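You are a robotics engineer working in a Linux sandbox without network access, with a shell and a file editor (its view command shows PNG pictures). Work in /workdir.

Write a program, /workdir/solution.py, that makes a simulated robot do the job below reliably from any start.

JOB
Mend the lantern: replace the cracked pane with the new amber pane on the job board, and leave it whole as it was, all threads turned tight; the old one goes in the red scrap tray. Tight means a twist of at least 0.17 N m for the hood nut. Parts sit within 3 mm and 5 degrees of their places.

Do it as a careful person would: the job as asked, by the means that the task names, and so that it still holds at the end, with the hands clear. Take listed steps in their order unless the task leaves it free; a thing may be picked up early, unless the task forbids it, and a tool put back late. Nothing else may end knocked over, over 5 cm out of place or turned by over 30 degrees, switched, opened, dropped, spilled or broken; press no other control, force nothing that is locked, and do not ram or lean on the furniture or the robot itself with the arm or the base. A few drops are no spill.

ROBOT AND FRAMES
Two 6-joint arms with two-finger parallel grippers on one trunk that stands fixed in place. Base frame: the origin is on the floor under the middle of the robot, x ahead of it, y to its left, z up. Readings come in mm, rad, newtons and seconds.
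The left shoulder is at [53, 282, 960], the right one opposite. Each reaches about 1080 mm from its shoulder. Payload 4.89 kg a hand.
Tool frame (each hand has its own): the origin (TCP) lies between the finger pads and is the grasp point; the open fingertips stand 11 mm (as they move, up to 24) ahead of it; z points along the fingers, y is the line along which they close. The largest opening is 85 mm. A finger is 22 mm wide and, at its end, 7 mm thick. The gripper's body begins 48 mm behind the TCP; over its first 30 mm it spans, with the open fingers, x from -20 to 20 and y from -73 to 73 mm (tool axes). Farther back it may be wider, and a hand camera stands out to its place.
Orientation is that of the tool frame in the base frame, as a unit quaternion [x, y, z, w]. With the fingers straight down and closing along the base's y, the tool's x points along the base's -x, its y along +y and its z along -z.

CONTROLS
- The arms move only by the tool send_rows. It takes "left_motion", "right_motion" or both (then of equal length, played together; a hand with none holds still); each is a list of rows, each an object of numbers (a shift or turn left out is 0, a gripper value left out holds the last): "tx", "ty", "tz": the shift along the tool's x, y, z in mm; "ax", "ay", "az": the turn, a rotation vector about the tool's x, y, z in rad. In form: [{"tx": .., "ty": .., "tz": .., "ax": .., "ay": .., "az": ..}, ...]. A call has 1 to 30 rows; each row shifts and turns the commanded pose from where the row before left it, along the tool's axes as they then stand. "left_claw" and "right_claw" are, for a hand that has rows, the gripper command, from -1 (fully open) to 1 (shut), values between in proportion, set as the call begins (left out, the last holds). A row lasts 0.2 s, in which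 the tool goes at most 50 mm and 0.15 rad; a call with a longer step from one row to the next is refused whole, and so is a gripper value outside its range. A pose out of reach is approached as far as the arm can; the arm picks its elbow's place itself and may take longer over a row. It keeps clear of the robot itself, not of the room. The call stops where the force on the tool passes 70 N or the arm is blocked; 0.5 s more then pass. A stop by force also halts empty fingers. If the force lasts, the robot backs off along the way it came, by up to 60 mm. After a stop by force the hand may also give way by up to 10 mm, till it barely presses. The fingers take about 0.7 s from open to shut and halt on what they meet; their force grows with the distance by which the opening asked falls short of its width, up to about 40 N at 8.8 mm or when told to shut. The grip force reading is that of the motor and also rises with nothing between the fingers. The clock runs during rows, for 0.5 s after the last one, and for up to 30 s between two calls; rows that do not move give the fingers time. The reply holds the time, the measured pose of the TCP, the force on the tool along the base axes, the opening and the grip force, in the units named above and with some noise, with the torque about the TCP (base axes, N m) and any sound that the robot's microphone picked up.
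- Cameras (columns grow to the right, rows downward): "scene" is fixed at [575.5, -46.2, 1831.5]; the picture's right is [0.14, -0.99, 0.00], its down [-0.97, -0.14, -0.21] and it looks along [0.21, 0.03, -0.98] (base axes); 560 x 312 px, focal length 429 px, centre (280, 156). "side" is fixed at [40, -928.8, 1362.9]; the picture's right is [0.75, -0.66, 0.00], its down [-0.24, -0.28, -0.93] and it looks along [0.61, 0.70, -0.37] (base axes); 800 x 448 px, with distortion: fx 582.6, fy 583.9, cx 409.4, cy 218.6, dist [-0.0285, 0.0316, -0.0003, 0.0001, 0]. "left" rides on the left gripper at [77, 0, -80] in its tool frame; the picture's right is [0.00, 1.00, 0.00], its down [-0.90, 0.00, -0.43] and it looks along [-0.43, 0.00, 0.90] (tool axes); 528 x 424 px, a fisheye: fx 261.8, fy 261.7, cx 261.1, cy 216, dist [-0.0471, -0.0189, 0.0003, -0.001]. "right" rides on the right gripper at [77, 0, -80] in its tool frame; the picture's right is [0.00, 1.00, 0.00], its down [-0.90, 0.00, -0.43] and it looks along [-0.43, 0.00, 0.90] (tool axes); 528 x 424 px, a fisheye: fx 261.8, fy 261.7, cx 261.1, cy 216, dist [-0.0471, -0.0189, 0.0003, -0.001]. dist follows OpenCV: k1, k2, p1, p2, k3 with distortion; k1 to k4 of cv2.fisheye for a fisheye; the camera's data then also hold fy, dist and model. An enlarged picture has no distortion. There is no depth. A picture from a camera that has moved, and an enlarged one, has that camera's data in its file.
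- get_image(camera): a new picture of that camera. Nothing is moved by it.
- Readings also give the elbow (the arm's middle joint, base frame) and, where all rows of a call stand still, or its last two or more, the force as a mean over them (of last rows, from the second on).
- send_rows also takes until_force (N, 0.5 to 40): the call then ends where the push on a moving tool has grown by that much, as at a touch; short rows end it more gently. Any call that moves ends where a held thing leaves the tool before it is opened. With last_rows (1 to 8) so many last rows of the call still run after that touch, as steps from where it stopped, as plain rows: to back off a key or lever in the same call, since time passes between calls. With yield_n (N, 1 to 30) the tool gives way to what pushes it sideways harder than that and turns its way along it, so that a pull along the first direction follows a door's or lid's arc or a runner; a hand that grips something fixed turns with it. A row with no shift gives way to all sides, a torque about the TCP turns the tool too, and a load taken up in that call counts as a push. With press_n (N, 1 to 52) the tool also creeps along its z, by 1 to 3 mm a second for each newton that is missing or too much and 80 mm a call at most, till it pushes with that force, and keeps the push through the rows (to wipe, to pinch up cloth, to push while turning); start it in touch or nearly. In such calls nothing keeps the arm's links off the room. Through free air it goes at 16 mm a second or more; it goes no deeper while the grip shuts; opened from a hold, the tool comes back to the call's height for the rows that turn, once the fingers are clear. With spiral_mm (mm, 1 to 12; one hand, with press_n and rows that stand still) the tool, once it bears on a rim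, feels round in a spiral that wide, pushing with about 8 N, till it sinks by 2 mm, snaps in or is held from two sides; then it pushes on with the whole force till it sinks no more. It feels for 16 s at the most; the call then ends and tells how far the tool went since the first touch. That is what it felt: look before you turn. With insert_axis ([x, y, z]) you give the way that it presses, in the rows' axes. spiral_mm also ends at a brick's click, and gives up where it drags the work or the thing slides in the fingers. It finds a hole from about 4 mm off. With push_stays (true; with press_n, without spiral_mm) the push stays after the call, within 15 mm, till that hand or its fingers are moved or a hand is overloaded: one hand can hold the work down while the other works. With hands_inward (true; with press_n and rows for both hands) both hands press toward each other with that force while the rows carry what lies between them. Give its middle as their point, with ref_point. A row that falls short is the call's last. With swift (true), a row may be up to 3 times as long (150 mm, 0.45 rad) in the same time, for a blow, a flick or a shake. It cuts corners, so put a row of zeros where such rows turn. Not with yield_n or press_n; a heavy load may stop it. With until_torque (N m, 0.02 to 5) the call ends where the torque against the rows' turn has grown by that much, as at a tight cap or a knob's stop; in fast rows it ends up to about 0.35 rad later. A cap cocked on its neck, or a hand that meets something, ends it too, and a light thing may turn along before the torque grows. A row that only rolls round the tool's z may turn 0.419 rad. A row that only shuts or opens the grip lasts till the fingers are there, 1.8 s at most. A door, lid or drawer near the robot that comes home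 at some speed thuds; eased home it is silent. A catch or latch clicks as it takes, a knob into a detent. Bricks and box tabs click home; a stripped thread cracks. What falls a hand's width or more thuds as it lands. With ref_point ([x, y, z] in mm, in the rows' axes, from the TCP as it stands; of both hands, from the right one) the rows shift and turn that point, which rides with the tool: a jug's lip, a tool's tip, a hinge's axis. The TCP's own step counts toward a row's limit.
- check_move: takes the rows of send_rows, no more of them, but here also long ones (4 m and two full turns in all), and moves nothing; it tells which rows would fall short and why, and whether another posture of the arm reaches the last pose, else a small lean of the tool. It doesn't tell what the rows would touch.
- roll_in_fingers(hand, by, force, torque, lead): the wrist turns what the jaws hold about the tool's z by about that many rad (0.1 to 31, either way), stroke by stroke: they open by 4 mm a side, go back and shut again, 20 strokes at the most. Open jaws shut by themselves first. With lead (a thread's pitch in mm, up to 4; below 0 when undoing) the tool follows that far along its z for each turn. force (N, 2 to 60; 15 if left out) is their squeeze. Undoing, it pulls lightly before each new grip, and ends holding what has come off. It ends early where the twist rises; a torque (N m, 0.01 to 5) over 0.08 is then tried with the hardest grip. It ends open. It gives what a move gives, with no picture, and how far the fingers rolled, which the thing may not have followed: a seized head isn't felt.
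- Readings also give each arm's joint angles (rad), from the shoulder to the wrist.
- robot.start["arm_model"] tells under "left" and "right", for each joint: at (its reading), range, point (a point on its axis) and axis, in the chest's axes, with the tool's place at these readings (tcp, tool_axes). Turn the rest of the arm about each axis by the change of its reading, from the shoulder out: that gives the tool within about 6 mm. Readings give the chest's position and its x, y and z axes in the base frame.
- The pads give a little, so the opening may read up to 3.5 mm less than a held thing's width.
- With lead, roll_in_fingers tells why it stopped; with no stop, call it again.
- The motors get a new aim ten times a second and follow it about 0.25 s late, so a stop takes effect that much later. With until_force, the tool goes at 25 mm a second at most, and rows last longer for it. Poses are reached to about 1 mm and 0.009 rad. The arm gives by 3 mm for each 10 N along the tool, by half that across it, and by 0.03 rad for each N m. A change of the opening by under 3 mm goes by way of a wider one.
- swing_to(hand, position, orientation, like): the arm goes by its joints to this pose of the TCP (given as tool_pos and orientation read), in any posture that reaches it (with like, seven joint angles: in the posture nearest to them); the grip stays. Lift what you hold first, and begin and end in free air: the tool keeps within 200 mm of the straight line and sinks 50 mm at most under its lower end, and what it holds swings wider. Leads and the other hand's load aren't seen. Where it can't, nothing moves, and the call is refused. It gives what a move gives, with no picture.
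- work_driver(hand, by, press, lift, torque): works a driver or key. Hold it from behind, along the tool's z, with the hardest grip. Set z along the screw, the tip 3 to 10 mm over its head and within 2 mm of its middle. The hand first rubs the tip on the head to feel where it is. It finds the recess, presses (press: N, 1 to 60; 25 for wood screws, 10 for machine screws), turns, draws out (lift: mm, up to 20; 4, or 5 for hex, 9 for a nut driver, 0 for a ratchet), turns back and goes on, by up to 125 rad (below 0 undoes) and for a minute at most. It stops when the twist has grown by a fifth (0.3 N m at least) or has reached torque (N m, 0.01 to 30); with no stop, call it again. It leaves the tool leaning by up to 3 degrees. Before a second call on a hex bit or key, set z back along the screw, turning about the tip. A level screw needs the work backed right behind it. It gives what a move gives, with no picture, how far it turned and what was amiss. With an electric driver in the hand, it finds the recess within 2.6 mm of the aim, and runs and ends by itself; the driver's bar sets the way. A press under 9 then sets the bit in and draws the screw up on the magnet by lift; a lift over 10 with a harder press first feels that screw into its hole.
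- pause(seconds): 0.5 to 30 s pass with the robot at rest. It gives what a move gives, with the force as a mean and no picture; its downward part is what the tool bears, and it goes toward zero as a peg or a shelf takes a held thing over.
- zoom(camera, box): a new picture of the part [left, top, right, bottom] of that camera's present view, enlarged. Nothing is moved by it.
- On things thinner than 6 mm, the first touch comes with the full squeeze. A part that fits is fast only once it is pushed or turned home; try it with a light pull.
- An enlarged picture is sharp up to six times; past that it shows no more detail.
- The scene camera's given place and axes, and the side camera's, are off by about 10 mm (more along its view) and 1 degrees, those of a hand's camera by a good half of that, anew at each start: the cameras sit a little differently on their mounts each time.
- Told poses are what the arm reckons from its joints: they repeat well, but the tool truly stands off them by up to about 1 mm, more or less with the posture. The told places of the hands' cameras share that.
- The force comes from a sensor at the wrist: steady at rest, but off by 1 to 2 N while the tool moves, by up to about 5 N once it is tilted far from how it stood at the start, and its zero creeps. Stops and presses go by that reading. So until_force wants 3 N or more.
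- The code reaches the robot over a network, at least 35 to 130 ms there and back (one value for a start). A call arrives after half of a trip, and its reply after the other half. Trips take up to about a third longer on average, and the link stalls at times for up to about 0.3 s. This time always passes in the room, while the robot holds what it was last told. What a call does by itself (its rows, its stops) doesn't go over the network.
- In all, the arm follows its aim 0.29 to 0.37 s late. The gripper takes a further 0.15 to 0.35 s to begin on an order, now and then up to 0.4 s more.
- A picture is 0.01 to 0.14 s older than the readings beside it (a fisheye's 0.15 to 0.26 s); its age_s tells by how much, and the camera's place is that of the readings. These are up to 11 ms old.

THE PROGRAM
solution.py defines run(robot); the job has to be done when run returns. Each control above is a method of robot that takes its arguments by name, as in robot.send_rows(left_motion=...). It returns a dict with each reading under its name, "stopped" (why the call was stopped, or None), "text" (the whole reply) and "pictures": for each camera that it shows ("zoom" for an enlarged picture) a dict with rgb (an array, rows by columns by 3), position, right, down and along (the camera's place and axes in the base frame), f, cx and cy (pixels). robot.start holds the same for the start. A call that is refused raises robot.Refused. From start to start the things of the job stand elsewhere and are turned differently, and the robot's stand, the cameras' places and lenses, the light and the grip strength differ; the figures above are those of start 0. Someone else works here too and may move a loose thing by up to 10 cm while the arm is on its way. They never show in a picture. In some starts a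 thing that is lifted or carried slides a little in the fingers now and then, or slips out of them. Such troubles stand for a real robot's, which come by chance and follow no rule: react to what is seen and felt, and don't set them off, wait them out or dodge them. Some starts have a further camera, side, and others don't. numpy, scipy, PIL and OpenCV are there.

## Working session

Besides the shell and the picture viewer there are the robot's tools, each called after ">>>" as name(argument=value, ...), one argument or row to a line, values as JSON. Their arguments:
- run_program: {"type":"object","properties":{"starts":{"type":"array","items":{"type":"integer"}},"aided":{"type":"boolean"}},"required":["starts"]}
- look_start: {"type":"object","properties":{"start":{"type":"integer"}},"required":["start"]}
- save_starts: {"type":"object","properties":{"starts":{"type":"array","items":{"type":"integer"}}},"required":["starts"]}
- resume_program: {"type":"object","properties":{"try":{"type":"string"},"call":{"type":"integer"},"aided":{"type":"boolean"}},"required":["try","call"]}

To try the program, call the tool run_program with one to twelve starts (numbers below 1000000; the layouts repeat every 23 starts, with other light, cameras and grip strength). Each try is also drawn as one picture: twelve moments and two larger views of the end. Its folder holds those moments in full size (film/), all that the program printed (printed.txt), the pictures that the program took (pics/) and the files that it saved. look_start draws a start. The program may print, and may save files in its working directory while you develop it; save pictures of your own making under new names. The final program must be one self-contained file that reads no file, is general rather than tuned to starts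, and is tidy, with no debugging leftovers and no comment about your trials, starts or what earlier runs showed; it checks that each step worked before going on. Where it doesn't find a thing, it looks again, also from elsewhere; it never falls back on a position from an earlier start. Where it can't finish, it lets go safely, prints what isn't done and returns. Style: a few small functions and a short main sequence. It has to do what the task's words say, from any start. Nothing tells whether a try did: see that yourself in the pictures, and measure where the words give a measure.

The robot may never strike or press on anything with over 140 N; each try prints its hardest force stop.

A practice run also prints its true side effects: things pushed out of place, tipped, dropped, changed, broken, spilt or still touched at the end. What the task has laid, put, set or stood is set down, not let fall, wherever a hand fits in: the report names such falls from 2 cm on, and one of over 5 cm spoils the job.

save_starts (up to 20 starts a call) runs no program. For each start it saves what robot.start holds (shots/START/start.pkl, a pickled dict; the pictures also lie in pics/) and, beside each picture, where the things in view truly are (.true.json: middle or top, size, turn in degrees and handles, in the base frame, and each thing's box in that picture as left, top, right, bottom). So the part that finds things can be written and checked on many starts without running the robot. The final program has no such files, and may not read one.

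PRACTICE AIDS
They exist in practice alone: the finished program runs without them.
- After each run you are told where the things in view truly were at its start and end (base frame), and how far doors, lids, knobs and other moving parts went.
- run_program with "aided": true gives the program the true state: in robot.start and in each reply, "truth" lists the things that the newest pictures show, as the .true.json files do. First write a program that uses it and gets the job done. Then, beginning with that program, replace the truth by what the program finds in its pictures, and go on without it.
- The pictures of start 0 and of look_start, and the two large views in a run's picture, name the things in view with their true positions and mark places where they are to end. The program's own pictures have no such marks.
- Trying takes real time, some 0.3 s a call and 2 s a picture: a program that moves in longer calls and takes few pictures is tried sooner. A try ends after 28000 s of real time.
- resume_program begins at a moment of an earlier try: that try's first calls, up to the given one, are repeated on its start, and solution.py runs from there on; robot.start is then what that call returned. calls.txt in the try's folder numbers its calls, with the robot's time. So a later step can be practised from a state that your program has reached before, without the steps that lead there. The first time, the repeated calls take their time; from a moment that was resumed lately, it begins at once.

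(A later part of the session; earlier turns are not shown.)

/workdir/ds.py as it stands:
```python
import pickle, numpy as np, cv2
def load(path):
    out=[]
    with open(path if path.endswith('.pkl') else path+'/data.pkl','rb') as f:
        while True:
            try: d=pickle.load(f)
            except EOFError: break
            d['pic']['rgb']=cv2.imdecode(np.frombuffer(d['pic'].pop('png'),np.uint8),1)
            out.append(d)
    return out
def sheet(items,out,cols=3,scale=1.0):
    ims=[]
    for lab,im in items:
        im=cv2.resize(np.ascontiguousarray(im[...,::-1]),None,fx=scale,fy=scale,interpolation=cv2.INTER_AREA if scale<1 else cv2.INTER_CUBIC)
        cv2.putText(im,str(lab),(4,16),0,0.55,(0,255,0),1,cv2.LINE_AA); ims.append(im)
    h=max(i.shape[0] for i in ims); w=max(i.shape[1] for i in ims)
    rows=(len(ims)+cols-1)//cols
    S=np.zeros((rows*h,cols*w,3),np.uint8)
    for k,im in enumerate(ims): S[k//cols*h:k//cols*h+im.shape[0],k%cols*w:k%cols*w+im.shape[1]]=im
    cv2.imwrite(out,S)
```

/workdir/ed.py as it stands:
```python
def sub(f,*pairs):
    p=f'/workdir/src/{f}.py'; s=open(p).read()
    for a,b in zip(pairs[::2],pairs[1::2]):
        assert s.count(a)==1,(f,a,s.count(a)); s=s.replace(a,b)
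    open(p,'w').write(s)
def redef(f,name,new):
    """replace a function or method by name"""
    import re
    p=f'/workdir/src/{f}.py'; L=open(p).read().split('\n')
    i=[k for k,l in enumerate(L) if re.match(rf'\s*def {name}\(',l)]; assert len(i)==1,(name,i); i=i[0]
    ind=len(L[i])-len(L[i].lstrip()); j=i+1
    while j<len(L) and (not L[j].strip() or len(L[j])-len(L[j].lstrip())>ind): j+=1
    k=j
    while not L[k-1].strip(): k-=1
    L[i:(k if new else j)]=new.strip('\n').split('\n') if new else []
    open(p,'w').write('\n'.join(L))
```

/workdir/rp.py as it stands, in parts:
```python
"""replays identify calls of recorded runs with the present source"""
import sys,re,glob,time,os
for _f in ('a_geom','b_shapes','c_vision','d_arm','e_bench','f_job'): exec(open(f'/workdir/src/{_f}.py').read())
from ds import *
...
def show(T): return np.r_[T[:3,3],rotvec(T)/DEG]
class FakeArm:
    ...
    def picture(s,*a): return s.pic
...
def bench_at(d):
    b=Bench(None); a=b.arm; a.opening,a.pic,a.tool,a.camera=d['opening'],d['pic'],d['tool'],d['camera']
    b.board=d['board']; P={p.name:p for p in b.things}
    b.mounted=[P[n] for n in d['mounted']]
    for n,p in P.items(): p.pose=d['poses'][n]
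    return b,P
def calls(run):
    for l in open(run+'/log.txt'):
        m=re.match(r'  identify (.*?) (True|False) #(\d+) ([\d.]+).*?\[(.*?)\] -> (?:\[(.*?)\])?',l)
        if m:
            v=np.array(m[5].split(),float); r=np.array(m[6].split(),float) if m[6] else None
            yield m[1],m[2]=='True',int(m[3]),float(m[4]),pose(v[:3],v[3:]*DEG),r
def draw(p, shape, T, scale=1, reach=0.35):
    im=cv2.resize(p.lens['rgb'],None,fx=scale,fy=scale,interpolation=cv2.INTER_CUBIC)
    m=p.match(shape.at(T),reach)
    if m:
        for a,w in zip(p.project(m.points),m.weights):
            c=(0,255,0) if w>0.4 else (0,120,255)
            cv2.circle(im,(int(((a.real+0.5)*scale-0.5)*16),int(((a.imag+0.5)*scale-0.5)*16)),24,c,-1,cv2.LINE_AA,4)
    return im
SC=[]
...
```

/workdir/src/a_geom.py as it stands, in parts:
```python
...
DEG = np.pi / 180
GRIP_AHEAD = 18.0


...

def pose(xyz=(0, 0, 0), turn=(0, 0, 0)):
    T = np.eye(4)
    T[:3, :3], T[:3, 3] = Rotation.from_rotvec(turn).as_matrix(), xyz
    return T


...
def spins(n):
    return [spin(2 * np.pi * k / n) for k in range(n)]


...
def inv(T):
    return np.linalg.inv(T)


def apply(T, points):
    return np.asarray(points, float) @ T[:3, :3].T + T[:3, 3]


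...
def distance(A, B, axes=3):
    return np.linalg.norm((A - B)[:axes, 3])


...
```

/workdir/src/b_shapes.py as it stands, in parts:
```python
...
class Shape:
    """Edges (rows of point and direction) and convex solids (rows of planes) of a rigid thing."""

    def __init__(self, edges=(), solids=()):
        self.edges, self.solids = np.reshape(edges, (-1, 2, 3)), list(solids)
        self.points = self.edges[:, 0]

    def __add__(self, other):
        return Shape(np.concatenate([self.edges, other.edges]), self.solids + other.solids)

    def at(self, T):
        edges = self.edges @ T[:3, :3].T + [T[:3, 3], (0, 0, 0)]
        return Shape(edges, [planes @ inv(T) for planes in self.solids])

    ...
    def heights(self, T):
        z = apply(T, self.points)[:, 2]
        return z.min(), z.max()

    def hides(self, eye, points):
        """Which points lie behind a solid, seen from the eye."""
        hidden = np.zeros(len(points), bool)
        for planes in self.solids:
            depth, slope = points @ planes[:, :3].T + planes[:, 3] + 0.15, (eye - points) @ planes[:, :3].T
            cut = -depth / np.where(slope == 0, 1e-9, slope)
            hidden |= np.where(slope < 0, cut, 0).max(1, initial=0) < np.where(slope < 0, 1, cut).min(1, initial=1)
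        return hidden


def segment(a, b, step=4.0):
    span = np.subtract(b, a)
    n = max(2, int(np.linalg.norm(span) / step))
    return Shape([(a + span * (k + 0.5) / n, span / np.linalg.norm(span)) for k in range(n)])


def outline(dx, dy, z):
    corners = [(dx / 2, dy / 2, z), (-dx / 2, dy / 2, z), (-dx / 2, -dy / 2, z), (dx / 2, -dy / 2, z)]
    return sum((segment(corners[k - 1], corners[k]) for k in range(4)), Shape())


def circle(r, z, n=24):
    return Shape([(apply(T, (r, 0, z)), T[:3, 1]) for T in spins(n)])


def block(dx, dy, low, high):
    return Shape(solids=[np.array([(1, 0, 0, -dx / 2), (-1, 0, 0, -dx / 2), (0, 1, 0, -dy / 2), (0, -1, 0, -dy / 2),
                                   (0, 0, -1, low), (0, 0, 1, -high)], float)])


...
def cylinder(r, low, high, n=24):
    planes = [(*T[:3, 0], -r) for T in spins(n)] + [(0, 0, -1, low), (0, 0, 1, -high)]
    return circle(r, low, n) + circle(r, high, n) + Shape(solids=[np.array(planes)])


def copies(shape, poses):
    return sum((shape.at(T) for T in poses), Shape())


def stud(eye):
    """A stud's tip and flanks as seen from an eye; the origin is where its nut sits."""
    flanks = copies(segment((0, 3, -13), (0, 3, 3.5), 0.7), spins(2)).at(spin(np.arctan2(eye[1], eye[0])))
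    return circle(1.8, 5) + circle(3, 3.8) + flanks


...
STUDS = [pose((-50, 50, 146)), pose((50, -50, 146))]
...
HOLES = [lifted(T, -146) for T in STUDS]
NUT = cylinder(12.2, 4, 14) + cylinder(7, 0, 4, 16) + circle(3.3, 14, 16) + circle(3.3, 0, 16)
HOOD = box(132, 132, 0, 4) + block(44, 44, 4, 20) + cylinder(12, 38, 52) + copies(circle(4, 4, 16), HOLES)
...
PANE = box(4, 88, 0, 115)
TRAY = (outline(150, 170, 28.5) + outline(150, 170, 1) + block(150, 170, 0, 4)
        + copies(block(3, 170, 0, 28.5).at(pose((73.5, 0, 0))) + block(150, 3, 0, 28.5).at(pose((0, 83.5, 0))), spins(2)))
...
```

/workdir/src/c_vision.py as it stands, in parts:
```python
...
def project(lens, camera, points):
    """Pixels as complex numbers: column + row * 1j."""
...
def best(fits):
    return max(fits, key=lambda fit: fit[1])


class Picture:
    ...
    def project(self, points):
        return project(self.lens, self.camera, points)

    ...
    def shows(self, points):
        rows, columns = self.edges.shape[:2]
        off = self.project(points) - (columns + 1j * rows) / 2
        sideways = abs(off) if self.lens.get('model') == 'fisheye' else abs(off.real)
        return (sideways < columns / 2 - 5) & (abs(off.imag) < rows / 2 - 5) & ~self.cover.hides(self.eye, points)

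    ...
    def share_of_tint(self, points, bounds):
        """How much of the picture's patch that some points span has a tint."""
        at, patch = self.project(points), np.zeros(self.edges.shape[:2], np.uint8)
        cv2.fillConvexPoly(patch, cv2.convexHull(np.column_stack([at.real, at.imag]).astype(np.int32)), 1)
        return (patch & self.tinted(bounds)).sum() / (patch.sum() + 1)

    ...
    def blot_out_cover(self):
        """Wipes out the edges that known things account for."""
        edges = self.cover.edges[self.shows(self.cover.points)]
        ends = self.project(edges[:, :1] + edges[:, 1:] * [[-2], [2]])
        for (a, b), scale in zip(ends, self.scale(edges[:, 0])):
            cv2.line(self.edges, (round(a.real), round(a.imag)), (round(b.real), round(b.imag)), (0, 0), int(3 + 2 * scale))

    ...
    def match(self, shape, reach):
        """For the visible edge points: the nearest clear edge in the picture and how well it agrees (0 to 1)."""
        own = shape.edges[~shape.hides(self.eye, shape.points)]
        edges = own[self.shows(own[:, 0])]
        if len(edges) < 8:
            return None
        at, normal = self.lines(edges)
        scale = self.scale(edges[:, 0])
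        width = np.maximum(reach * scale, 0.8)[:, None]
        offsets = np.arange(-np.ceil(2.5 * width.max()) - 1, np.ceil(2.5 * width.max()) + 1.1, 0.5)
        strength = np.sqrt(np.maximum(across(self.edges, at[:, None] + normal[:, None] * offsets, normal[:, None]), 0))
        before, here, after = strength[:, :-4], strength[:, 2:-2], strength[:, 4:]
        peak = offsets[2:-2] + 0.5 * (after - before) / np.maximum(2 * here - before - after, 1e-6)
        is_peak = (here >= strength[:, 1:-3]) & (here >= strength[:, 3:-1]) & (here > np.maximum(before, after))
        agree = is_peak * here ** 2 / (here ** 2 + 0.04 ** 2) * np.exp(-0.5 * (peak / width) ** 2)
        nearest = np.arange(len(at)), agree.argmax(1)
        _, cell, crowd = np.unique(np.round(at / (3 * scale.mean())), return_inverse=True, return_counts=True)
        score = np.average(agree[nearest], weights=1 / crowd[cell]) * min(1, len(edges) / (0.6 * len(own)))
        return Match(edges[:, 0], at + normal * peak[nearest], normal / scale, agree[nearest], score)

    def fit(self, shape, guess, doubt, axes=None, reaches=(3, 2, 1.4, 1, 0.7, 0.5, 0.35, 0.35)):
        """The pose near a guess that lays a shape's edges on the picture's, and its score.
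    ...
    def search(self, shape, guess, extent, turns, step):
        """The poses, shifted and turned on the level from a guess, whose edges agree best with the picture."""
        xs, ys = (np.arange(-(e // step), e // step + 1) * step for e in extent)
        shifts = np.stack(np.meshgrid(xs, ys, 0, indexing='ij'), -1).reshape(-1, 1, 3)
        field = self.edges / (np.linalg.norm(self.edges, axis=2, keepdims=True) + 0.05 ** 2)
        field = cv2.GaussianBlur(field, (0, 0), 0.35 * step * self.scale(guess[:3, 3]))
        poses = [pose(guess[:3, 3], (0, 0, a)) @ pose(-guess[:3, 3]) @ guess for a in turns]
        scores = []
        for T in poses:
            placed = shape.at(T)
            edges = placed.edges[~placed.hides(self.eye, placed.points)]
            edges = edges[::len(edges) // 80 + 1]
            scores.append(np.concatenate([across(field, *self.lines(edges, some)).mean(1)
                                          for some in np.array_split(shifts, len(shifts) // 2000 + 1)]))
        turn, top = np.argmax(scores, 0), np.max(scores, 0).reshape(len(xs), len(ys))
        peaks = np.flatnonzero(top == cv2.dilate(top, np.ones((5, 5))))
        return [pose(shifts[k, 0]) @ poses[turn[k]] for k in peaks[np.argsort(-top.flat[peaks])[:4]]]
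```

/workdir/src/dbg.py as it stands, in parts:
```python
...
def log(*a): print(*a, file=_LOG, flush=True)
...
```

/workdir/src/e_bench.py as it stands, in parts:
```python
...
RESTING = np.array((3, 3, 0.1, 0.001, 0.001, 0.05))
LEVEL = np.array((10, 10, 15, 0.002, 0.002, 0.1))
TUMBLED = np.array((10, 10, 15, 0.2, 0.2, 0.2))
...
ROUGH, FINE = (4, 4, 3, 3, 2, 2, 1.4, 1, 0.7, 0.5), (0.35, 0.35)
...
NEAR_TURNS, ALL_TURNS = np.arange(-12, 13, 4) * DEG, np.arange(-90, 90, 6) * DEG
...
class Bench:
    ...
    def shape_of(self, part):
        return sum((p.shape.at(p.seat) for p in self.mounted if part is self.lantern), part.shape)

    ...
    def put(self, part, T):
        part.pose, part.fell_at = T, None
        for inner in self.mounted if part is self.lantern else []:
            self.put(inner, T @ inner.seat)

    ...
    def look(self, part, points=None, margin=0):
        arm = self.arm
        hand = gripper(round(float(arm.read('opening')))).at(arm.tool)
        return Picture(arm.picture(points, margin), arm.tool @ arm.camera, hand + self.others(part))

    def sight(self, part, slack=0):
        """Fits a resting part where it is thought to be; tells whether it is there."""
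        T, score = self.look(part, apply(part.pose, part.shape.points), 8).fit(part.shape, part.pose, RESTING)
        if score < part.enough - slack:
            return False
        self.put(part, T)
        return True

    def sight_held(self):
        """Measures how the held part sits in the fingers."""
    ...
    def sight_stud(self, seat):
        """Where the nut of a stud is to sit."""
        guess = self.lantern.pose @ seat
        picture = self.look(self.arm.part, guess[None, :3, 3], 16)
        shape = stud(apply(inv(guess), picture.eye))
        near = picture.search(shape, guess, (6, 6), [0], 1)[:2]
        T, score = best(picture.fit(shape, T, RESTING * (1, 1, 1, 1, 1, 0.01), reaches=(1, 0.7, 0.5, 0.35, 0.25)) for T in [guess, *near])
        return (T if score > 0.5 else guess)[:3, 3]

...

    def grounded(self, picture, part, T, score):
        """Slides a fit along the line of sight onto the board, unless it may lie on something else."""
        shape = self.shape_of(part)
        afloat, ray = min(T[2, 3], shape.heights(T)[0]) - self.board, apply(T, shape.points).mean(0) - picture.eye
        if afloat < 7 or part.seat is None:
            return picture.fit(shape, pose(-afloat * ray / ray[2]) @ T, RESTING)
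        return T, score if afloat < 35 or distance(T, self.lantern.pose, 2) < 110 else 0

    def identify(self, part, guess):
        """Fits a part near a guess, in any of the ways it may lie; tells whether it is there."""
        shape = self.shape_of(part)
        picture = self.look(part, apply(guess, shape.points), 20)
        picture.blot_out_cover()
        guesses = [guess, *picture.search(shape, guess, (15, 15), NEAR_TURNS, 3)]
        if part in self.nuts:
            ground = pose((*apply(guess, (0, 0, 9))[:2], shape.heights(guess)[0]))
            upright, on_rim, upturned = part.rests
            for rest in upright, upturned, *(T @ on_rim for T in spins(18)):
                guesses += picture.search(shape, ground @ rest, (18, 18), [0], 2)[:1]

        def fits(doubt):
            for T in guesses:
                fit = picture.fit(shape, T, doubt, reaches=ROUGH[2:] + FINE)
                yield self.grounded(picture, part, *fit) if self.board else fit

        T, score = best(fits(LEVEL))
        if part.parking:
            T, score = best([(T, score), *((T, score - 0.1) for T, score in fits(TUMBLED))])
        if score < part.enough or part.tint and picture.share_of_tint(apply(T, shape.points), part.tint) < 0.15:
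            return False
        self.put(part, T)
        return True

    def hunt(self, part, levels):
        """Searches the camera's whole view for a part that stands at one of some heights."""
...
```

View /workdir/v/a.png

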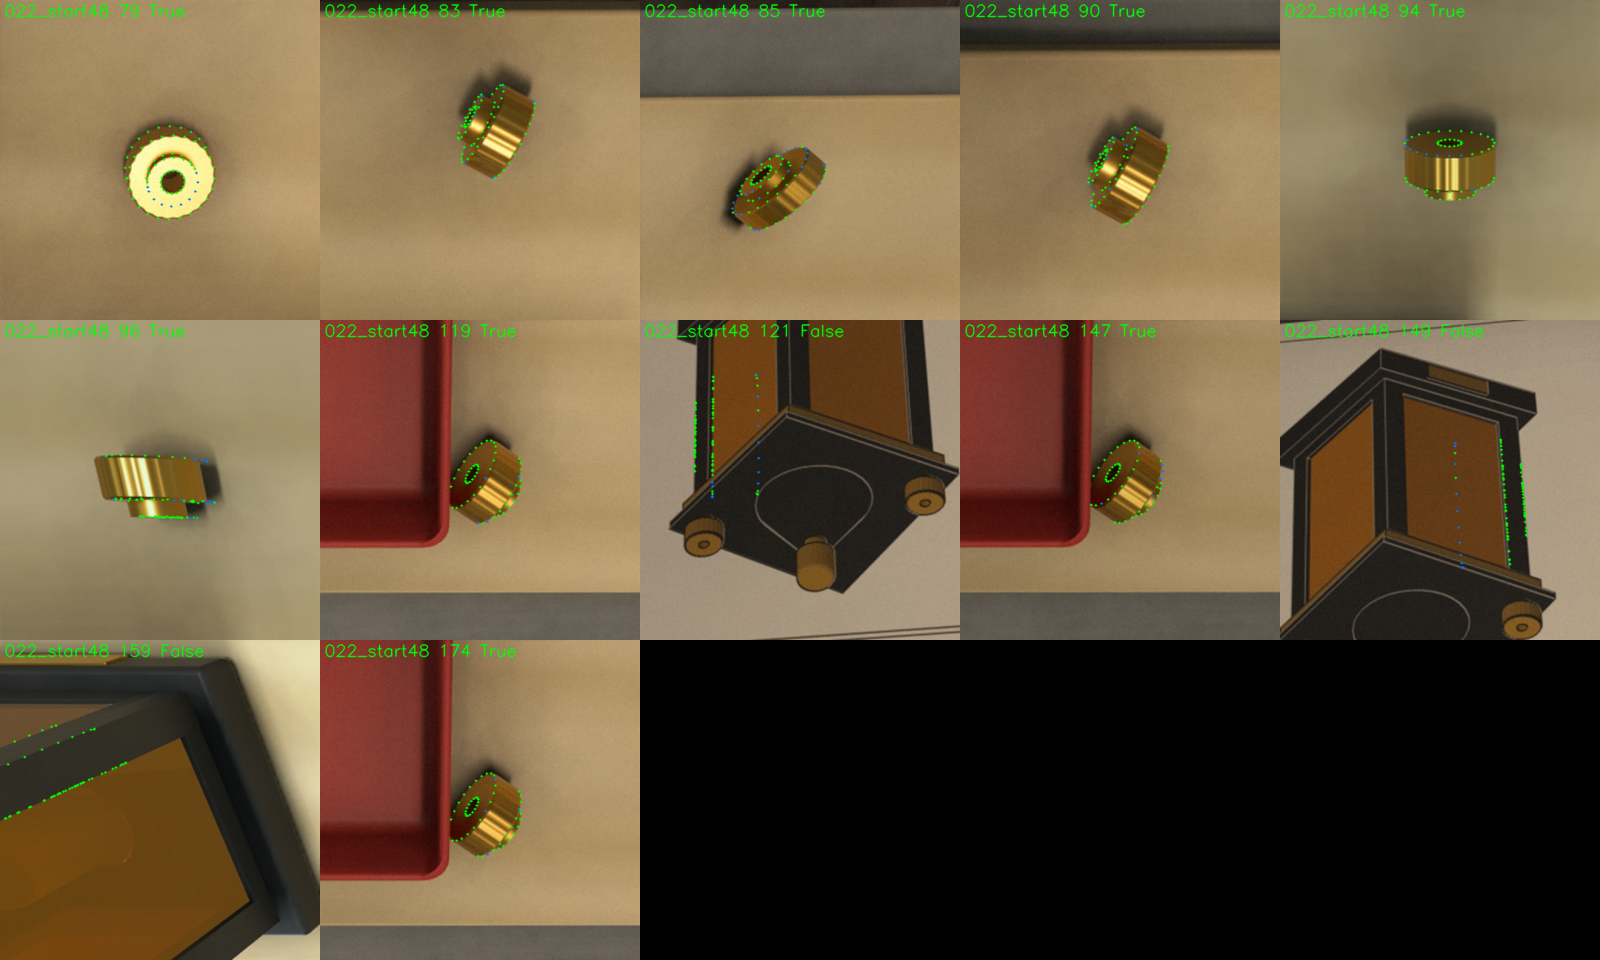

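```bash
cd /workdir; cat > e18.py <<'E'
from ed import *
sub('b_shapes','''    """Edges (rows of point and direction) and convex solids (rows of planes) of a rigid thing."""''',
'''    """Edges (rows of point, direction and, on a round flank, its normal) and convex solids (rows of planes) of a thing."""''',
'np.reshape(edges, (-1, 2, 3))','np.reshape(edges, (-1, 3, 3))',
'[T[:3, 3], (0, 0, 0)]','[T[:3, 3], ZERO, ZERO]',
'''        return hidden

''','''        return hidden

    def seen_from(self, eye):
        """The edges that show; a round flank shows only where the line of sight grazes it."""
        sideways = np.cross(eye - self.points, self.edges[:, 1])
        edges = self.edges[np.linalg.norm(np.cross(sideways, self.edges[:, 2]), axis=1) < 0.131 * np.linalg.norm(sideways, axis=1)]
        return edges[~self.hides(eye, edges[:, 0])]

''',
'def segment(a, b, step=4.0):','def segment(a, b, step=4.0, normal=ZERO):',
'span / np.linalg.norm(span)) for k','span / np.linalg.norm(span), normal) for k',
'T[:3, 1]) for T in spins(n)])\n','T[:3, 1], ZERO) for T in spins(n)])\n',
'''def copies(shape, poses):
    return sum((shape.at(T) for T in poses), Shape())

''','''def copies(shape, poses):
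    return sum((shape.at(T) for T in poses), Shape())


def flank(r, low, high, step=2.0):
    return copies(segment((r, 0, low), (r, 0, high), step, (1, 0, 0)), spins(24))

''',
'NUT = cylinder(12.2, 4, 14) + cylinder(7, 0, 4, 16) + circle(3.3, 14, 16) + circle(3.3, 0, 16)',
'''STUD = circle(1.8, 5) + circle(3, 3.8) + flank(3, -13, 3.5, 0.7)
NUT = cylinder(12.2, 4, 14) + flank(12.2, 4, 14) + cylinder(7, 0, 4, 16) + flank(7, 0, 4) + circle(3.3, 14, 16) + circle(3.3, 0, 16)''')
redef('b_shapes','stud','')
sub('a_geom','GRIP_AHEAD = 18.0\n','ZERO = (0, 0, 0)\nGRIP_AHEAD = 18.0\n','def pose(xyz=(0, 0, 0), turn=(0, 0, 0)):','def pose(xyz=ZERO, turn=ZERO):')
sub('c_vision','''        edges = self.cover.edges[self.shows(self.cover.points)]
        ends = self.project(edges[:, :1] + edges[:, 1:] * [[-2], [2]])''','''        edges = self.cover.seen_from(self.eye)
        edges = edges[self.shows(edges[:, 0])]
        ends = self.project(edges[:, :1] + edges[:, 1:2] * [[-2], [2]])''',
'own = shape.edges[~shape.hides(self.eye, shape.points)]','own = shape.seen_from(self.eye)',
'''            placed = shape.at(T)
            edges = placed.edges[~placed.hides(self.eye, placed.points)]
''','''            edges = shape.at(T).seen_from(self.eye)
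''')
sub('e_bench','''        shape = stud(apply(inv(guess), picture.eye))
        near = picture.search(shape, guess,''','''        near = picture.search(STUD, guess,''','best(picture.fit(shape, T, RESTING * (1, 1, 1, 1, 1, 0.01)','best(picture.fit(STUD, T, RESTING * (1, 1, 1, 1, 1, 0.01)')
E
python3 e18.py;  python3 rp.py 022_start48 nut 83 85 94 119 121 147 149 159 174 90 96 79
```

```text
022_start48 79 near nut True 0.79 -> True 0.80 [ 697.   -25.5  769.    -0.1 -180.     0. ] diff 0.1 tint [0.8] 2.1s
022_start48 83 near nut False 0.41 -> True 0.78 [658.   15.7 767.2 -47.3  80.7  47.3] diff 0 tint [0.9] 2.3s
022_start48 85 near nut False 0.71 -> False 0.70 [657.4  17.8 765.  -43.9  81.9  50.8] diff 0 tint [] 2.0s
022_start48 90 near nut True 0.78 -> True 0.80 [657.8  15.6 767.2 -47.   80.8  47. ] diff 0.1 tint [0.9] 2.1s
022_start48 94 near nut False 0.45 -> True 0.74 [ 712.9   58.1  767.2 -127.2    0.1  127.2] diff 0 tint [0.9] 2.1s
022_start48 96 near nut True 0.76 -> True 0.68 [ 714.3   60.9  767.2 -126.8    1.   126.9] diff 4.4 tint [0.7] 2.3s
022_start48 119 near nut False 0.48 -> True 0.80 [ 912.8 -186.8  767.2   95.1   48.1  -95.1] diff 0 tint [0.7] 2.0s
022_start48 121 near nut False 0.6 -> False 0.59 [ 952.9 -259.9  903.4  -70.8   76.1   63.3] diff 0 tint [] 1.4s
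022_start48 147 near nut False 0.51 -> True 0.83 [ 912.6 -186.7  767.2   94.8   48.3  -94.8] diff 0 tint [0.7] 2.1s
022_start48 149 near nut False 0.6 -> False 0.64 [ 930.4 -207.5  906.2   65.3   69.6  -67.5] diff 0 tint [] 1.4s
022_start48 159 near nut False 0.71 -> False 0.68 [737.  136.5 900.8 -18.7  88.6  18. ] diff 0 tint [] 1.3s
022_start48 174 near nut False 0.54 -> True 0.79 [ 912.6 -186.8  767.2   95.1   48.1  -95.1] diff 0 tint [0.7] 2.1s
```

View /workdir/v/a.png

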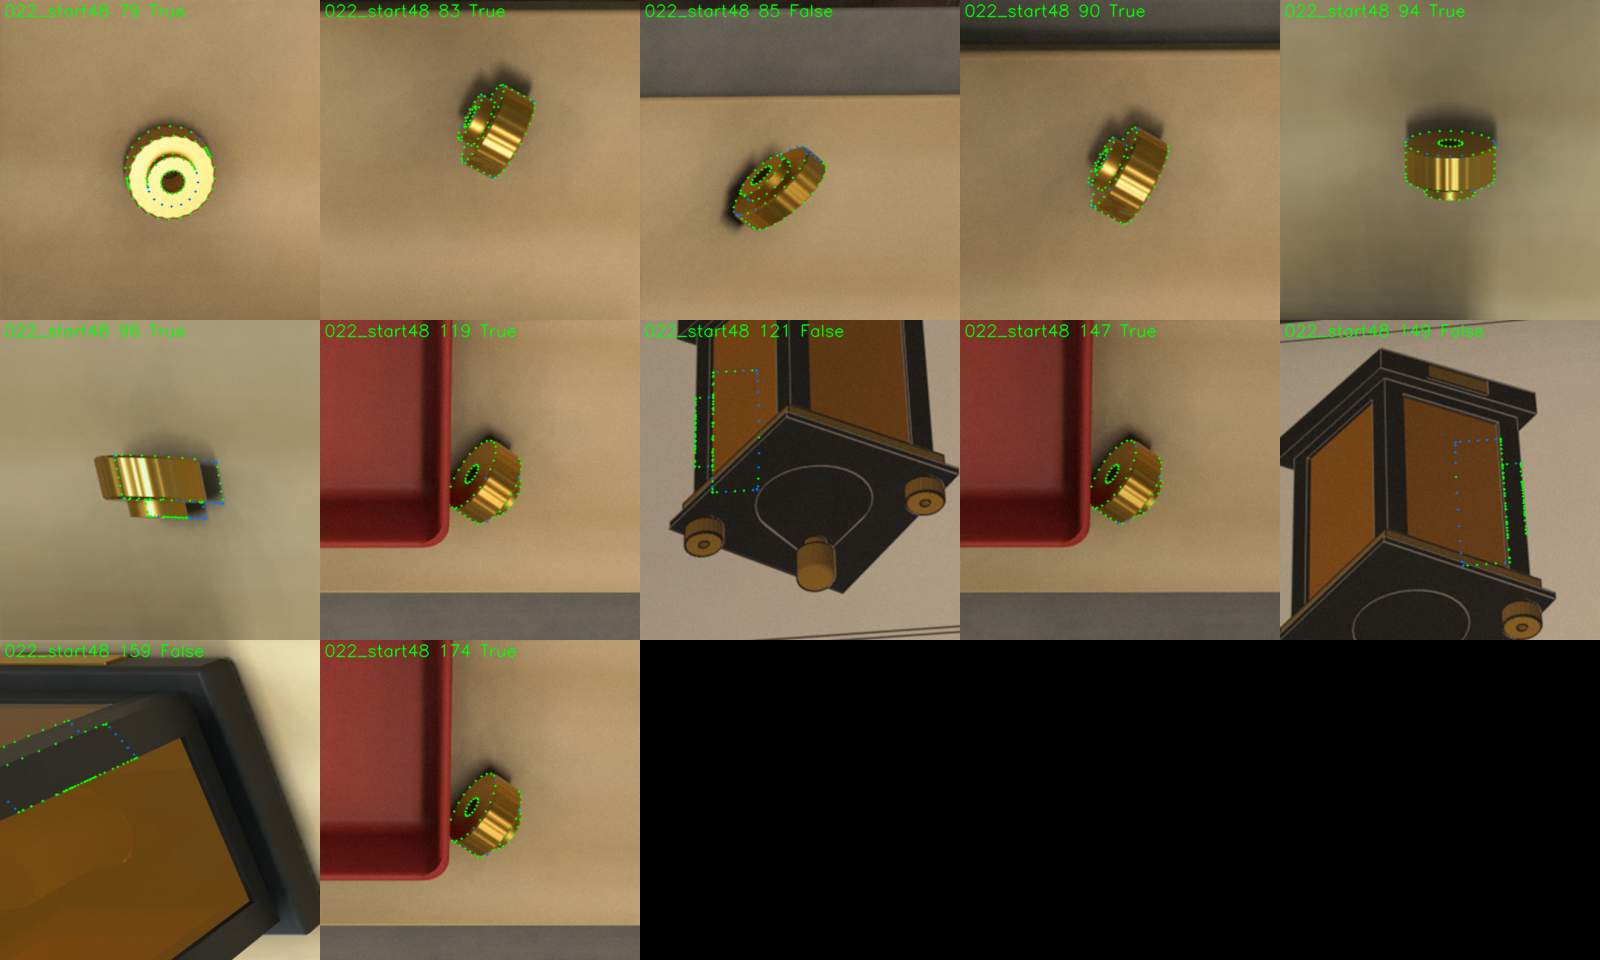

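```bash
cd /workdir; cat > t11.py <<'E'
from rp import *
D=load('runs/022_start48')
TR={79:(697,-25.5,769,0,180,0),83:(658,15.7,767.2,-47.3,80.7,47.3),85:(658,15.7,767.2,-47.3,80.7,47.3),90:(658,15.7,767.2,-47.3,80.7,47.3),93:(658,15.7,767.2,-47.3,80.7,47.3),
 94:(713.5,57.5,767.2,127,0,-127),96:(714,56.7,767.2,127,0,-127),99:(713.5,57.5,767.2,127,0,-127),119:(912.7,-186.8,767.2,95,48,-95),147:(912.7,-186.8,767.2,95,48,-95),174:(912.7,-186.8,767.2,95,48,-95),100:(695.3,14.8,755,0,0,0)}
rng=np.random.default_rng(0)
def trial(picture,b,part,guess,n,top,step,reaches):
    ground = pose((*apply(guess, (0, 0, 9))[:2], b.board)); up,rim,dn=part.rests; G=[]
    for rest in up,dn,*(T@rim for T in spins(n)): G+=picture.search(NUT,ground@rest,(18,18),[0],step)[:top]
    return best(picture.fit(NUT,T,RESTING*(1,1,1,1,1,3),reaches=reaches) for T in G)
for cfg in [(18,1,2,(2,1.4,1,.7,.5,.35,.35)),(18,2,2,(2,1.4,1,.7,.5,.35,.35)),(18,2,2,(1.4,1,1,.7,.5,.35,.35)),(24,1,1.5,(1.4,1,1,.7,.5,.35,.35)),(12,2,2,(2,1.4,1,1,.7,.5,.35,.35))]:
    out=[];t=time.time()
    for n,v in TR.items():
        v=np.array(v,float);T0=pose(v[:3],v[3:]*DEG); b,P=bench_at(D[n-1]); part=P['near nut']; p=b.look(part); p.blot_out_cover(); r=[]
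        for k in range(2):
            g=pose((*(apply(T0,(0,0,9))[:2]+rng.uniform(-8,8,2)),755))
            T,s=trial(p,b,part,g,*cfg); e=np.linalg.norm(apply(T,(0,0,9))-apply(T0,(0,0,9))); a=np.degrees(np.arccos(np.clip(T[:3,2]@T0[:3,2],-1,1)))
            r.append(f'{s:.2f}'[1:]+('' if e<2 and a<8 else f'!{e:.0f}/{a:.0f}'))
        out.append(f'{n}:'+','.join(r))
    print(cfg[:3],cfg[3][0],f'{(time.time()-t)/24:.1f}s',*out)
E
python3 t11.py
```

```text
(18, 1, 2) 2 0.6s 79:.74!4/180,.73 83:.76,.76 85:.59,.59 90:.79,.79 93:.72,.72 94:.73,.73 96:.64!4/1,.55!1/179 99:.82,.82 119:.75,.70 147:.72,.75 174:.73,.73 100:.86,.86
(18, 2, 2) 2 0.9s 79:.74,.74 83:.77,.77 85:.59,.59 90:.79,.79 93:.72,.72 94:.71,.71 96:.74,.64!4/1 99:.82,.82 119:.76,.70 147:.75,.70 174:.72,.71 100:.84,.86
(18, 2, 2) 1.4 0.9s 79:.75,.74 83:.78,.79 85:.59,.59 90:.79,.79 93:.73,.75 94:.71,.71 96:.65!4/1,.54!1/179 99:.82,.83 119:.75,.72 147:.70,.67 174:.72,.72 100:.86,.84
(24, 1, 1.5) 1.4 0.8s 79:.75,.73 83:.78,.76 85:.59,.59 90:.79,.79 93:.74,.75 94:.71,.71 96:.64!4/1,.76 99:.83,.82 119:.75,.72 147:.72,.72 174:.72,.72 100:.86,.85
(12, 2, 2) 2 0.8s 79:.74,.74 83:.78,.78 85:.59,.59 90:.79,.79 93:.76,.74 94:.73,.71 96:.65!4/1,.64!4/1 99:.83,.82 119:.76,.75 147:.61,.56!2/7 174:.73,.67 100:.84,.86
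```

```bash
cd /workdir; cat > e19.py <<'E'
from ed import *
redef('e_bench','identify','''
    def identify(self, part, guess):
        """Fits a part near a guess, in any of the ways it may lie; tells whether it is there."""
        shape = self.shape_of(part)
        picture = self.look(part, apply(guess, shape.points), 20)
        picture.blot_out_cover()
        guesses = [guess, *picture.search(shape, guess, (15, 15), NEAR_TURNS, 3)]
        if part in self.nuts:
            ground = pose((*apply(guess, (0, 0, 9))[:2], shape.heights(guess)[0]))
            upright, on_rim, upturned = part.rests
            for rest in upright, upturned, *(T @ on_rim for T in spins(18)):
                guesses += picture.search(shape, ground @ rest, (18, 18), [0], 2)[:2]

        def evidence(fit):
            return (fit[1] - 0.4) * len(shape.at(fit[0]).seen_from(picture.eye))

        fits = [self.grounded(picture, part, *picture.fit(shape, T, LEVEL)) for T in guesses]
        if part.parking:
            tumbled = (picture.fit(shape, T, TUMBLED, reaches=ROUGH + FINE) for T in guesses[:9])
            fits += [(T, score - 0.1) for T, score in (self.grounded(picture, part, *fit) for fit in tumbled)]
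        T, score = max(fits, key=evidence)
        if score < part.enough or part.tint and picture.share_of_tint(apply(T, shape.points), part.tint) < 0.15:
            return False
        self.put(part, T)
        return True
''')
redef('e_bench','grounded','''
    def grounded(self, picture, part, T, score):
        """Slides a fit along the line of sight onto the board, unless it may lie on something else."""
        if self.board is None:
            return T, score
        shape = self.shape_of(part)
        afloat, ray = min(T[2, 3], shape.heights(T)[0]) - self.board, apply(T, shape.points).mean(0) - picture.eye
        if afloat < 7 or part.seat is None:
            return picture.fit(shape, pose(-afloat * ray / ray[2]) @ T, RESTING, reaches=(1, 0.7, 0.5) + FINE)
        return T, score if afloat < 35 or distance(T, self.lantern.pose, 2) < 110 else 0
''')
E
python3 e19.py;  python3 rp.py 022_start48 nut 83 85 94 119 121 147 149 159 174 90 96 79; (python3 rp.py '022_start4[0-7]' '' > /tmp/a.txt &  python3 rp.py '021_*' '' > /tmp/b.txt; wait); cat /tmp/a.txt /tmp/b.txt
```

```text
022_start48 79 near nut True 0.79 -> True 0.79 [ 696.9  -25.5  769.    -0.  -180.     0. ] diff 0.1 tint [0.8] 1.6s
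022_start48 83 near nut False 0.41 -> True 0.78 [658.   15.7 767.2 -47.3  80.7  47.3] diff 0 tint [0.9] 1.6s
022_start48 85 near nut False 0.71 -> False 0.62 [657.2  18.7 763.8 -47.4  80.6  47.4] diff 0 tint [] 1.5s
022_start48 90 near nut True 0.78 -> True 0.79 [657.8  15.6 767.2 -47.   80.8  47. ] diff 0.1 tint [0.9] 1.6s
022_start48 94 near nut False 0.45 -> True 0.74 [ 712.9   58.1  767.2 -127.2    0.3  127.2] diff 0 tint [0.9] 1.7s
022_start48 96 near nut True 0.76 -> True 0.65 [ 714.3   61.   767.2 -126.9    0.8  126.9] diff 4.4 tint [0.7] 1.7s
022_start48 119 near nut False 0.48 -> True 0.76 [ 912.8 -186.8  767.2   95.1   48.1  -95.1] diff 0 tint [0.7] 1.9s
022_start48 121 near nut False 0.6 -> False 0.63 [ 960.7 -233.1  901.6   -3.1   -2.8    0.1] diff 0 tint [] 1.4s
022_start48 147 near nut False 0.51 -> True 0.75 [ 912.6 -186.7  767.2   94.8   48.3  -94.8] diff 0 tint [0.7] 1.7s
022_start48 149 near nut False 0.6 -> False 0.62 [ 929.4 -207.5  907.1   65.5   71.6  -65.5] diff 0 tint [] 1.5s
022_start48 159 near nut False 0.71 -> False 0.59 [737.4 134.4 898.7 -16.4  88.9  16.4] diff 0 tint [] 1.4s
022_start48 174 near nut False 0.54 -> True 0.73 [ 913.2 -187.4  767.2   98.5   44.5  -98.5] diff 0 tint [0.7] 1.5s
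022_start40 8 new pane True 0.49 -> True 0.78 [865.1 299.6 755.7  -0.   -0.   -0.1] diff 1.7 tint [0.9] 0.1s
022_start40 39 scrap tray True 0.84 -> True 0.78 [ 845.5 -192.5  755.7   -0.     0.    -0.4] diff 2.4 tint [1.] 0.2s
022_start42 8 new pane True 0.83 -> True 0.78 [864.8 200.1 754.6  -0.   -0.    0.6] diff 1.9 tint [0.9] 0.1s
022_start42 16 scrap tray True 0.66 -> True 0.66 [ 848.2 -291.7  754.7   -0.    -0.1    0.4] diff 1.7 tint [0.9] 0.1s
022_start43 39 scrap tray True 0.64 -> True 0.72 [ 845.4 -191.8  755.8    0.    -0.1    0.1] diff 3.4 tint [1.] 0.2s
022_start45 15 scrap tray True 0.78 -> True 0.79 [ 846.6 -292.8  755.9   -0.     0.1    0.6] diff 2.7 tint [1.] 0.2s
022_start46 39 scrap tray True 0.67 -> True 0.76 [ 845.1 -241.6  755.4   -0.    -0.1   -0.2] diff 13.3 tint [1.] 0.2s
021_start0 16 scrap tray True 0.75 -> True 0.71 [ 847.2 -241.1  755.5    0.1   -0.1    0.2] diff 1.8 tint [0.9] 0.3s
021_start0 41 cracked pane True 0.94 -> True 0.95 [ 842.8 -324.3  764.8  -69.1   69.4   69.4] diff 7.7 tint [0.8] 0.2s
021_start1 16 scrap tray True 0.67 -> True 0.62 [ 849.9 -289.9  755.     0.1    0.     0.8] diff 1.8 tint [0.9] 0.2s
021_start1 42 scrap tray True 0.76 -> True 0.58 [ 865.9 -292.9  755.    -0.    -0.1   -0.5] diff 20.6 tint [0.9] 0.2s
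021_start10 39 scrap tray True 0.78 -> True 0.61 [ 845.8 -279.3  755.     0.     0.    -0.3] diff 11.2 tint [0.9] 0.2s
021_start11 2 lantern True 0.76 -> False 0.49 [820.4   2.  762.2  -0.1  -0.1  -0.2] diff 0 tint [] 0.3s
021_start11 39 scrap tray True 0.76 -> True 0.56 [ 843.6 -293.3  755.3    0.    -0.1   -0.8] diff 3.4 tint [1.] 0.2s
021_start12 16 scrap tray True 0.6 -> True 0.62 [ 847.4 -293.   756.9   -0.1   -0.1   -0. ] diff 1.8 tint [0.9] 0.2s
021_start2 16 scrap tray True 0.73 -> True 0.69 [ 847.7 -293.4  754.9   -0.    -0.1   -0.1] diff 1.6 tint [0.9] 0.2s
021_start20 2 lantern True 0.77 -> False 0.33 [822.8 107.7 762.7   0.1   0.1   0.8] diff 0 tint [] 0.4s
021_start6 2 lantern True 0.76 -> False 0.48 [821.5   8.1 755.3   0.1   0.1   0.1] diff 0 tint [] 0.3s
021_start6 21 far nut True 0.94 -> True 0.92 [ 711.8 -128.9  754.9    0.     0.    13. ] diff 5.4 tint [1.] 1.5s
021_start8 42 new pane True 0.75 -> False 0.49 [864.8 199.9 758.7   0.   -0.   -3.5] diff 0 tint [] 0.1s
```

```bash
cd /workdir; sed -i 's/picture.fit(shape, T, LEVEL)) for T in guesses/picture.fit(shape, T, LEVEL, reaches=ROUGH + FINE)) for T in guesses/' src/e_bench.py; cat > t12.py <<'E'
from rp import *
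ims=[]
for run,n in (('021_start1',42),('021_start10',39),('021_start11',39),('021_start1',16)):
    D=load('runs/'+run); d=D[n-1]; b,P=bench_at(d); p=b.look(b.tray)
    t=[t for t in d['truth'] if 'tray' in t['name']][0]; print(t)
    c=t.get('centre',t.get('top')); T=pose((c[0],c[1],755))
    im=draw(p,TRAY,T); ims.append((run,im))
sheet(ims,'v/a.png',2,0.9)
E
python3 t12.py
```

```text
{'name': 'red scrap tray', 'top': [845.0, -290.0, 759.0], 'size': [160.0, 140.0], 'yaw': -90.0}
{'name': 'red scrap tray', 'top': [845.0, -290.0, 759.0], 'size': [160.0, 140.0], 'yaw': -90.0}
{'name': 'red scrap tray', 'top': [845.0, -290.0, 759.0], 'size': [160.0, 140.0], 'yaw': -90.0}
{'name': 'red scrap tray', 'top': [845.0, -290.0, 759.0], 'size': [160.0, 140.0], 'yaw': -90.0}
```

View /workdir/v/a.png

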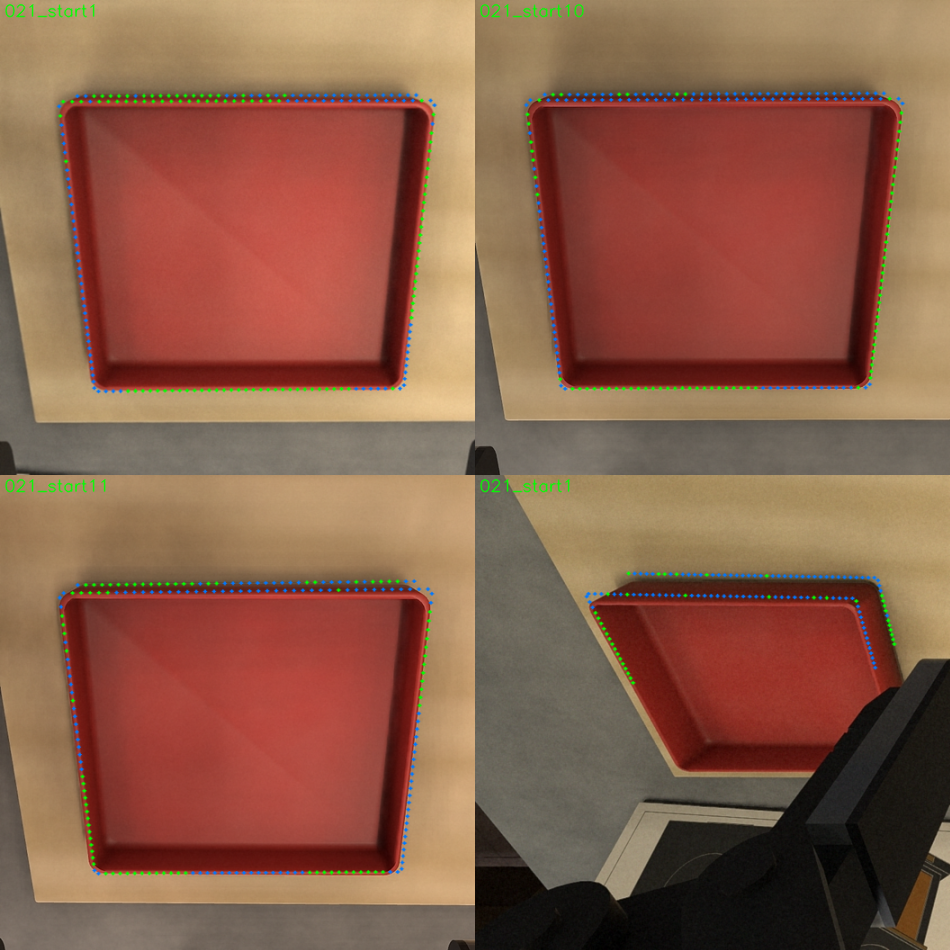

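```bash
cd /workdir; cat > t13.py <<'E'
from rp import *
C=[]
for run in sorted(glob.glob('runs/02[12]_*')):
    D=load(run)
    for nm,ok,n,sc,g,r in calls(run):
        if 'tray' in nm and ok:
            d=D[n-1]; y0=round(d['poses']['lantern'][1,3]/50)*50; C.append((run,n,d,g,np.array((845,y0-290))))
pickle.dump(C,open('v/trays.pkl','wb'))
E
python3 t13.py; cat > t14.py <<'E'
from rp import *
C=pickle.load(open('v/trays.pkl','rb'))
SOL=block(150,170,0,4)+copies(block(3,170,0,28.5).at(pose((73.5,0,0)))+block(150,3,0,28.5).at(pose((0,83.5,0))),spins(2))
for name,sh in (('old',TRAY),('floor140',TRAY+outline(140,160,4)),('floor138',TRAY+outline(138,158,4)),('floor142',TRAY+outline(142,162,4)),
                ('in',outline(149,169,28.5)+outline(148,168,1)+outline(140,160,4)+SOL),('in2',outline(148,168,29)+outline(148,168,1)+outline(140,160,4)+SOL)):
    E=[];S=[]
    for run,n,d,g,tr in C:
        b,P=bench_at(d); b.tray.shape=sh; b.tray.enough=0; SC.clear(); b.identify(b.tray,g)
        E.append(np.linalg.norm(b.tray.pose[:2,3]-tr)); S.append([s for T,s in SC if T is b.tray.pose][0])
    print(name,len(E),'err',np.percentile(E,[50,90,97,100]).round(1),'score',[round(x,2) for x in np.percentile(S,[0,10,50,100])])
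E
python3 t14.py
```

```text
old 49 err [1.8 3.7 4.9 5.6] score [np.float64(0.5), np.float64(0.58), np.float64(0.69), np.float64(0.79)]
floor140 49 err [ 2.7  4.   5.3 15.6] score [np.float64(0.39), np.float64(0.52), np.float64(0.61), np.float64(0.74)]
floor138 49 err [ 1.9  3.8  5.3 13.1] score [np.float64(0.41), np.float64(0.46), np.float64(0.53), np.float64(0.68)]
floor142 49 err [ 2.4 10.7 12.4 14.1] score [np.float64(0.32), np.float64(0.45), np.float64(0.53), np.float64(0.69)]
in 49 err [ 2.2  4.5 11.  13.3] score [np.float64(0.37), np.float64(0.44), np.float64(0.54), np.float64(0.64)]
in2 49 err [ 1.9  4.7  5.5 20.1] score [np.float64(0.43), np.float64(0.47), np.float64(0.55), np.float64(0.67)]
```

```bash
cd /workdir; cat > t15.py <<'E'
from rp import *
import collections
R=collections.defaultdict(list)
for run in sorted(glob.glob('runs/022_*')):
    D=load(run)
    for l in open(run+'/log.txt'):
        m=re.match(r'  stud #(\d+) ([\d.]+).*?\[(.*?)\]',l)
        if m:
            d=D[int(m[1])-1]; b,P=bench_at(d); b.arm.part=P.get(d['held']); v=np.array(m[3].split(),float)
            seat=min(STUDS,key=lambda s:np.linalg.norm((b.lantern.pose@s)[:3,3]-v)); SC.clear(); r=b.sight_stud(seat)
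            R['stud'].append((np.linalg.norm(r-v),best(SC)[1],float(m[2])))
        m=re.match(r'  held (.*?nut) #(\d+) ([\d.]+)',l)
        if m:
            n=int(m[2]); d=D[n-1]; b,P=bench_at(d); b.arm.part=P[m[1]]; b.arm.hold=d['hold']; SC.clear(); b.sight_held()
            R['held'].append((distance(b.arm.hold,D[n]['hold']),best(SC)[1],float(m[3])))
        m=re.match(r'  sight (.*?nut) True #(\d+) ([\d.]+) \[(.*?)\]',l)
        if m:
            n=int(m[2]); d=D[n-1]; b,P=bench_at(d); SC.clear(); b.sight(P[m[1]],0.2); v=np.array(m[4].split(),float)
            R['sight'].append((np.linalg.norm(P[m[1]].pose[:3,3]-v[:3]),best(SC)[1],float(m[3])))
np.set_printoptions(precision=2)
for k,v in R.items(): v=np.array(v); print(k,len(v),'diff',np.percentile(v[:,0],[50,90,100]),'new',np.percentile(v[:,1],[0,5,50]),'old',np.percentile(v[:,2],[0,5,50]))
E
(python3 t15.py > /tmp/c.txt; python3 rp.py '022_start4[0-7]' '' > /tmp/a.txt) &  python3 rp.py '021_*' '' > /tmp/b.txt; wait; cat /tmp/c.txt /tmp/a.txt /tmp/b.txt | grep -v tray
```

```text
sight 98 diff [0.06 0.12 0.34] new [0.71 0.73 0.82] old [0.71 0.73 0.82]
stud 94 diff [0.01 0.01 3.64] new [0.6  0.68 0.78] old [0.6  0.69 0.79]
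held 22 diff [0.   0.03 0.16] new [0.79 0.79 0.82] old [0.79 0.79 0.81]
022_start40 8 new pane True 0.49 -> True 0.78 [865.1 299.6 755.7  -0.   -0.   -0.1] diff 1.7 tint [0.9] 0.1s
022_start42 8 new pane True 0.83 -> True 0.78 [864.8 200.1 754.6  -0.   -0.    0.6] diff 1.9 tint [0.9] 0.1s
022_start46 8 new pane True 0.5 -> False 0.50 [867.2 250.4 758.2   0.   -0.   -6.3] diff 0 tint [] 0.1s
021_start6 21 far nut True 0.94 -> True 0.92 [ 711.8 -128.9  754.9    0.     0.    13.3] diff 5.4 tint [1.] 1.9s
```

```bash
cd /workdir; cat > t16.py <<'E'
from rp import *
ims=[]
for run in sorted(glob.glob('runs/022_*')):
    D=load(run)
    for l in open(run+'/log.txt'):
        m=re.match(r'  stud #(\d+) ([\d.]+).*?\[(.*?)\]',l)
        if m:
            d=D[int(m[1])-1]; b,P=bench_at(d); b.arm.part=P.get(d['held']); v=np.array(m[3].split(),float)
            seat=min(STUDS,key=lambda s:np.linalg.norm((b.lantern.pose@s)[:3,3]-v)); SC.clear(); r=b.sight_stud(seat)
            if np.linalg.norm(r-v)>0.3:
                print(run,l,r,[(show(T)[:3],round(s,2)) for T,s in SC]); p=b.look(b.arm.part)
                ims+=[('old',draw(p,STUD,pose(v))),('new',draw(p,STUD,pose(r)))]
D=load('runs/022_start46'); b,P=bench_at(D[7]); ims.append(('pane',draw(b.look(b.new),PANE,pose((865,250,755)))))
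sheet([(a,cv2.resize(im,None,fx=450/im.shape[0],fy=450/im.shape[0])) for a,im in ims],'v/a.png',3)
E
python3 t16.py
```

```text
runs/022_start46   stud #79 0.76 0.76 0.75 [874.24  -0.5  901.72] [-0.5  1.   0. ]
 [873.8  -4.1 901.7] [(array([874.2,  -0.5, 901.7]), np.float64(0.75)), (array([874.2,  -0.5, 901.7]), np.float64(0.76)), (array([873.8,  -4.1, 901.7]), np.float64(0.76))]
```

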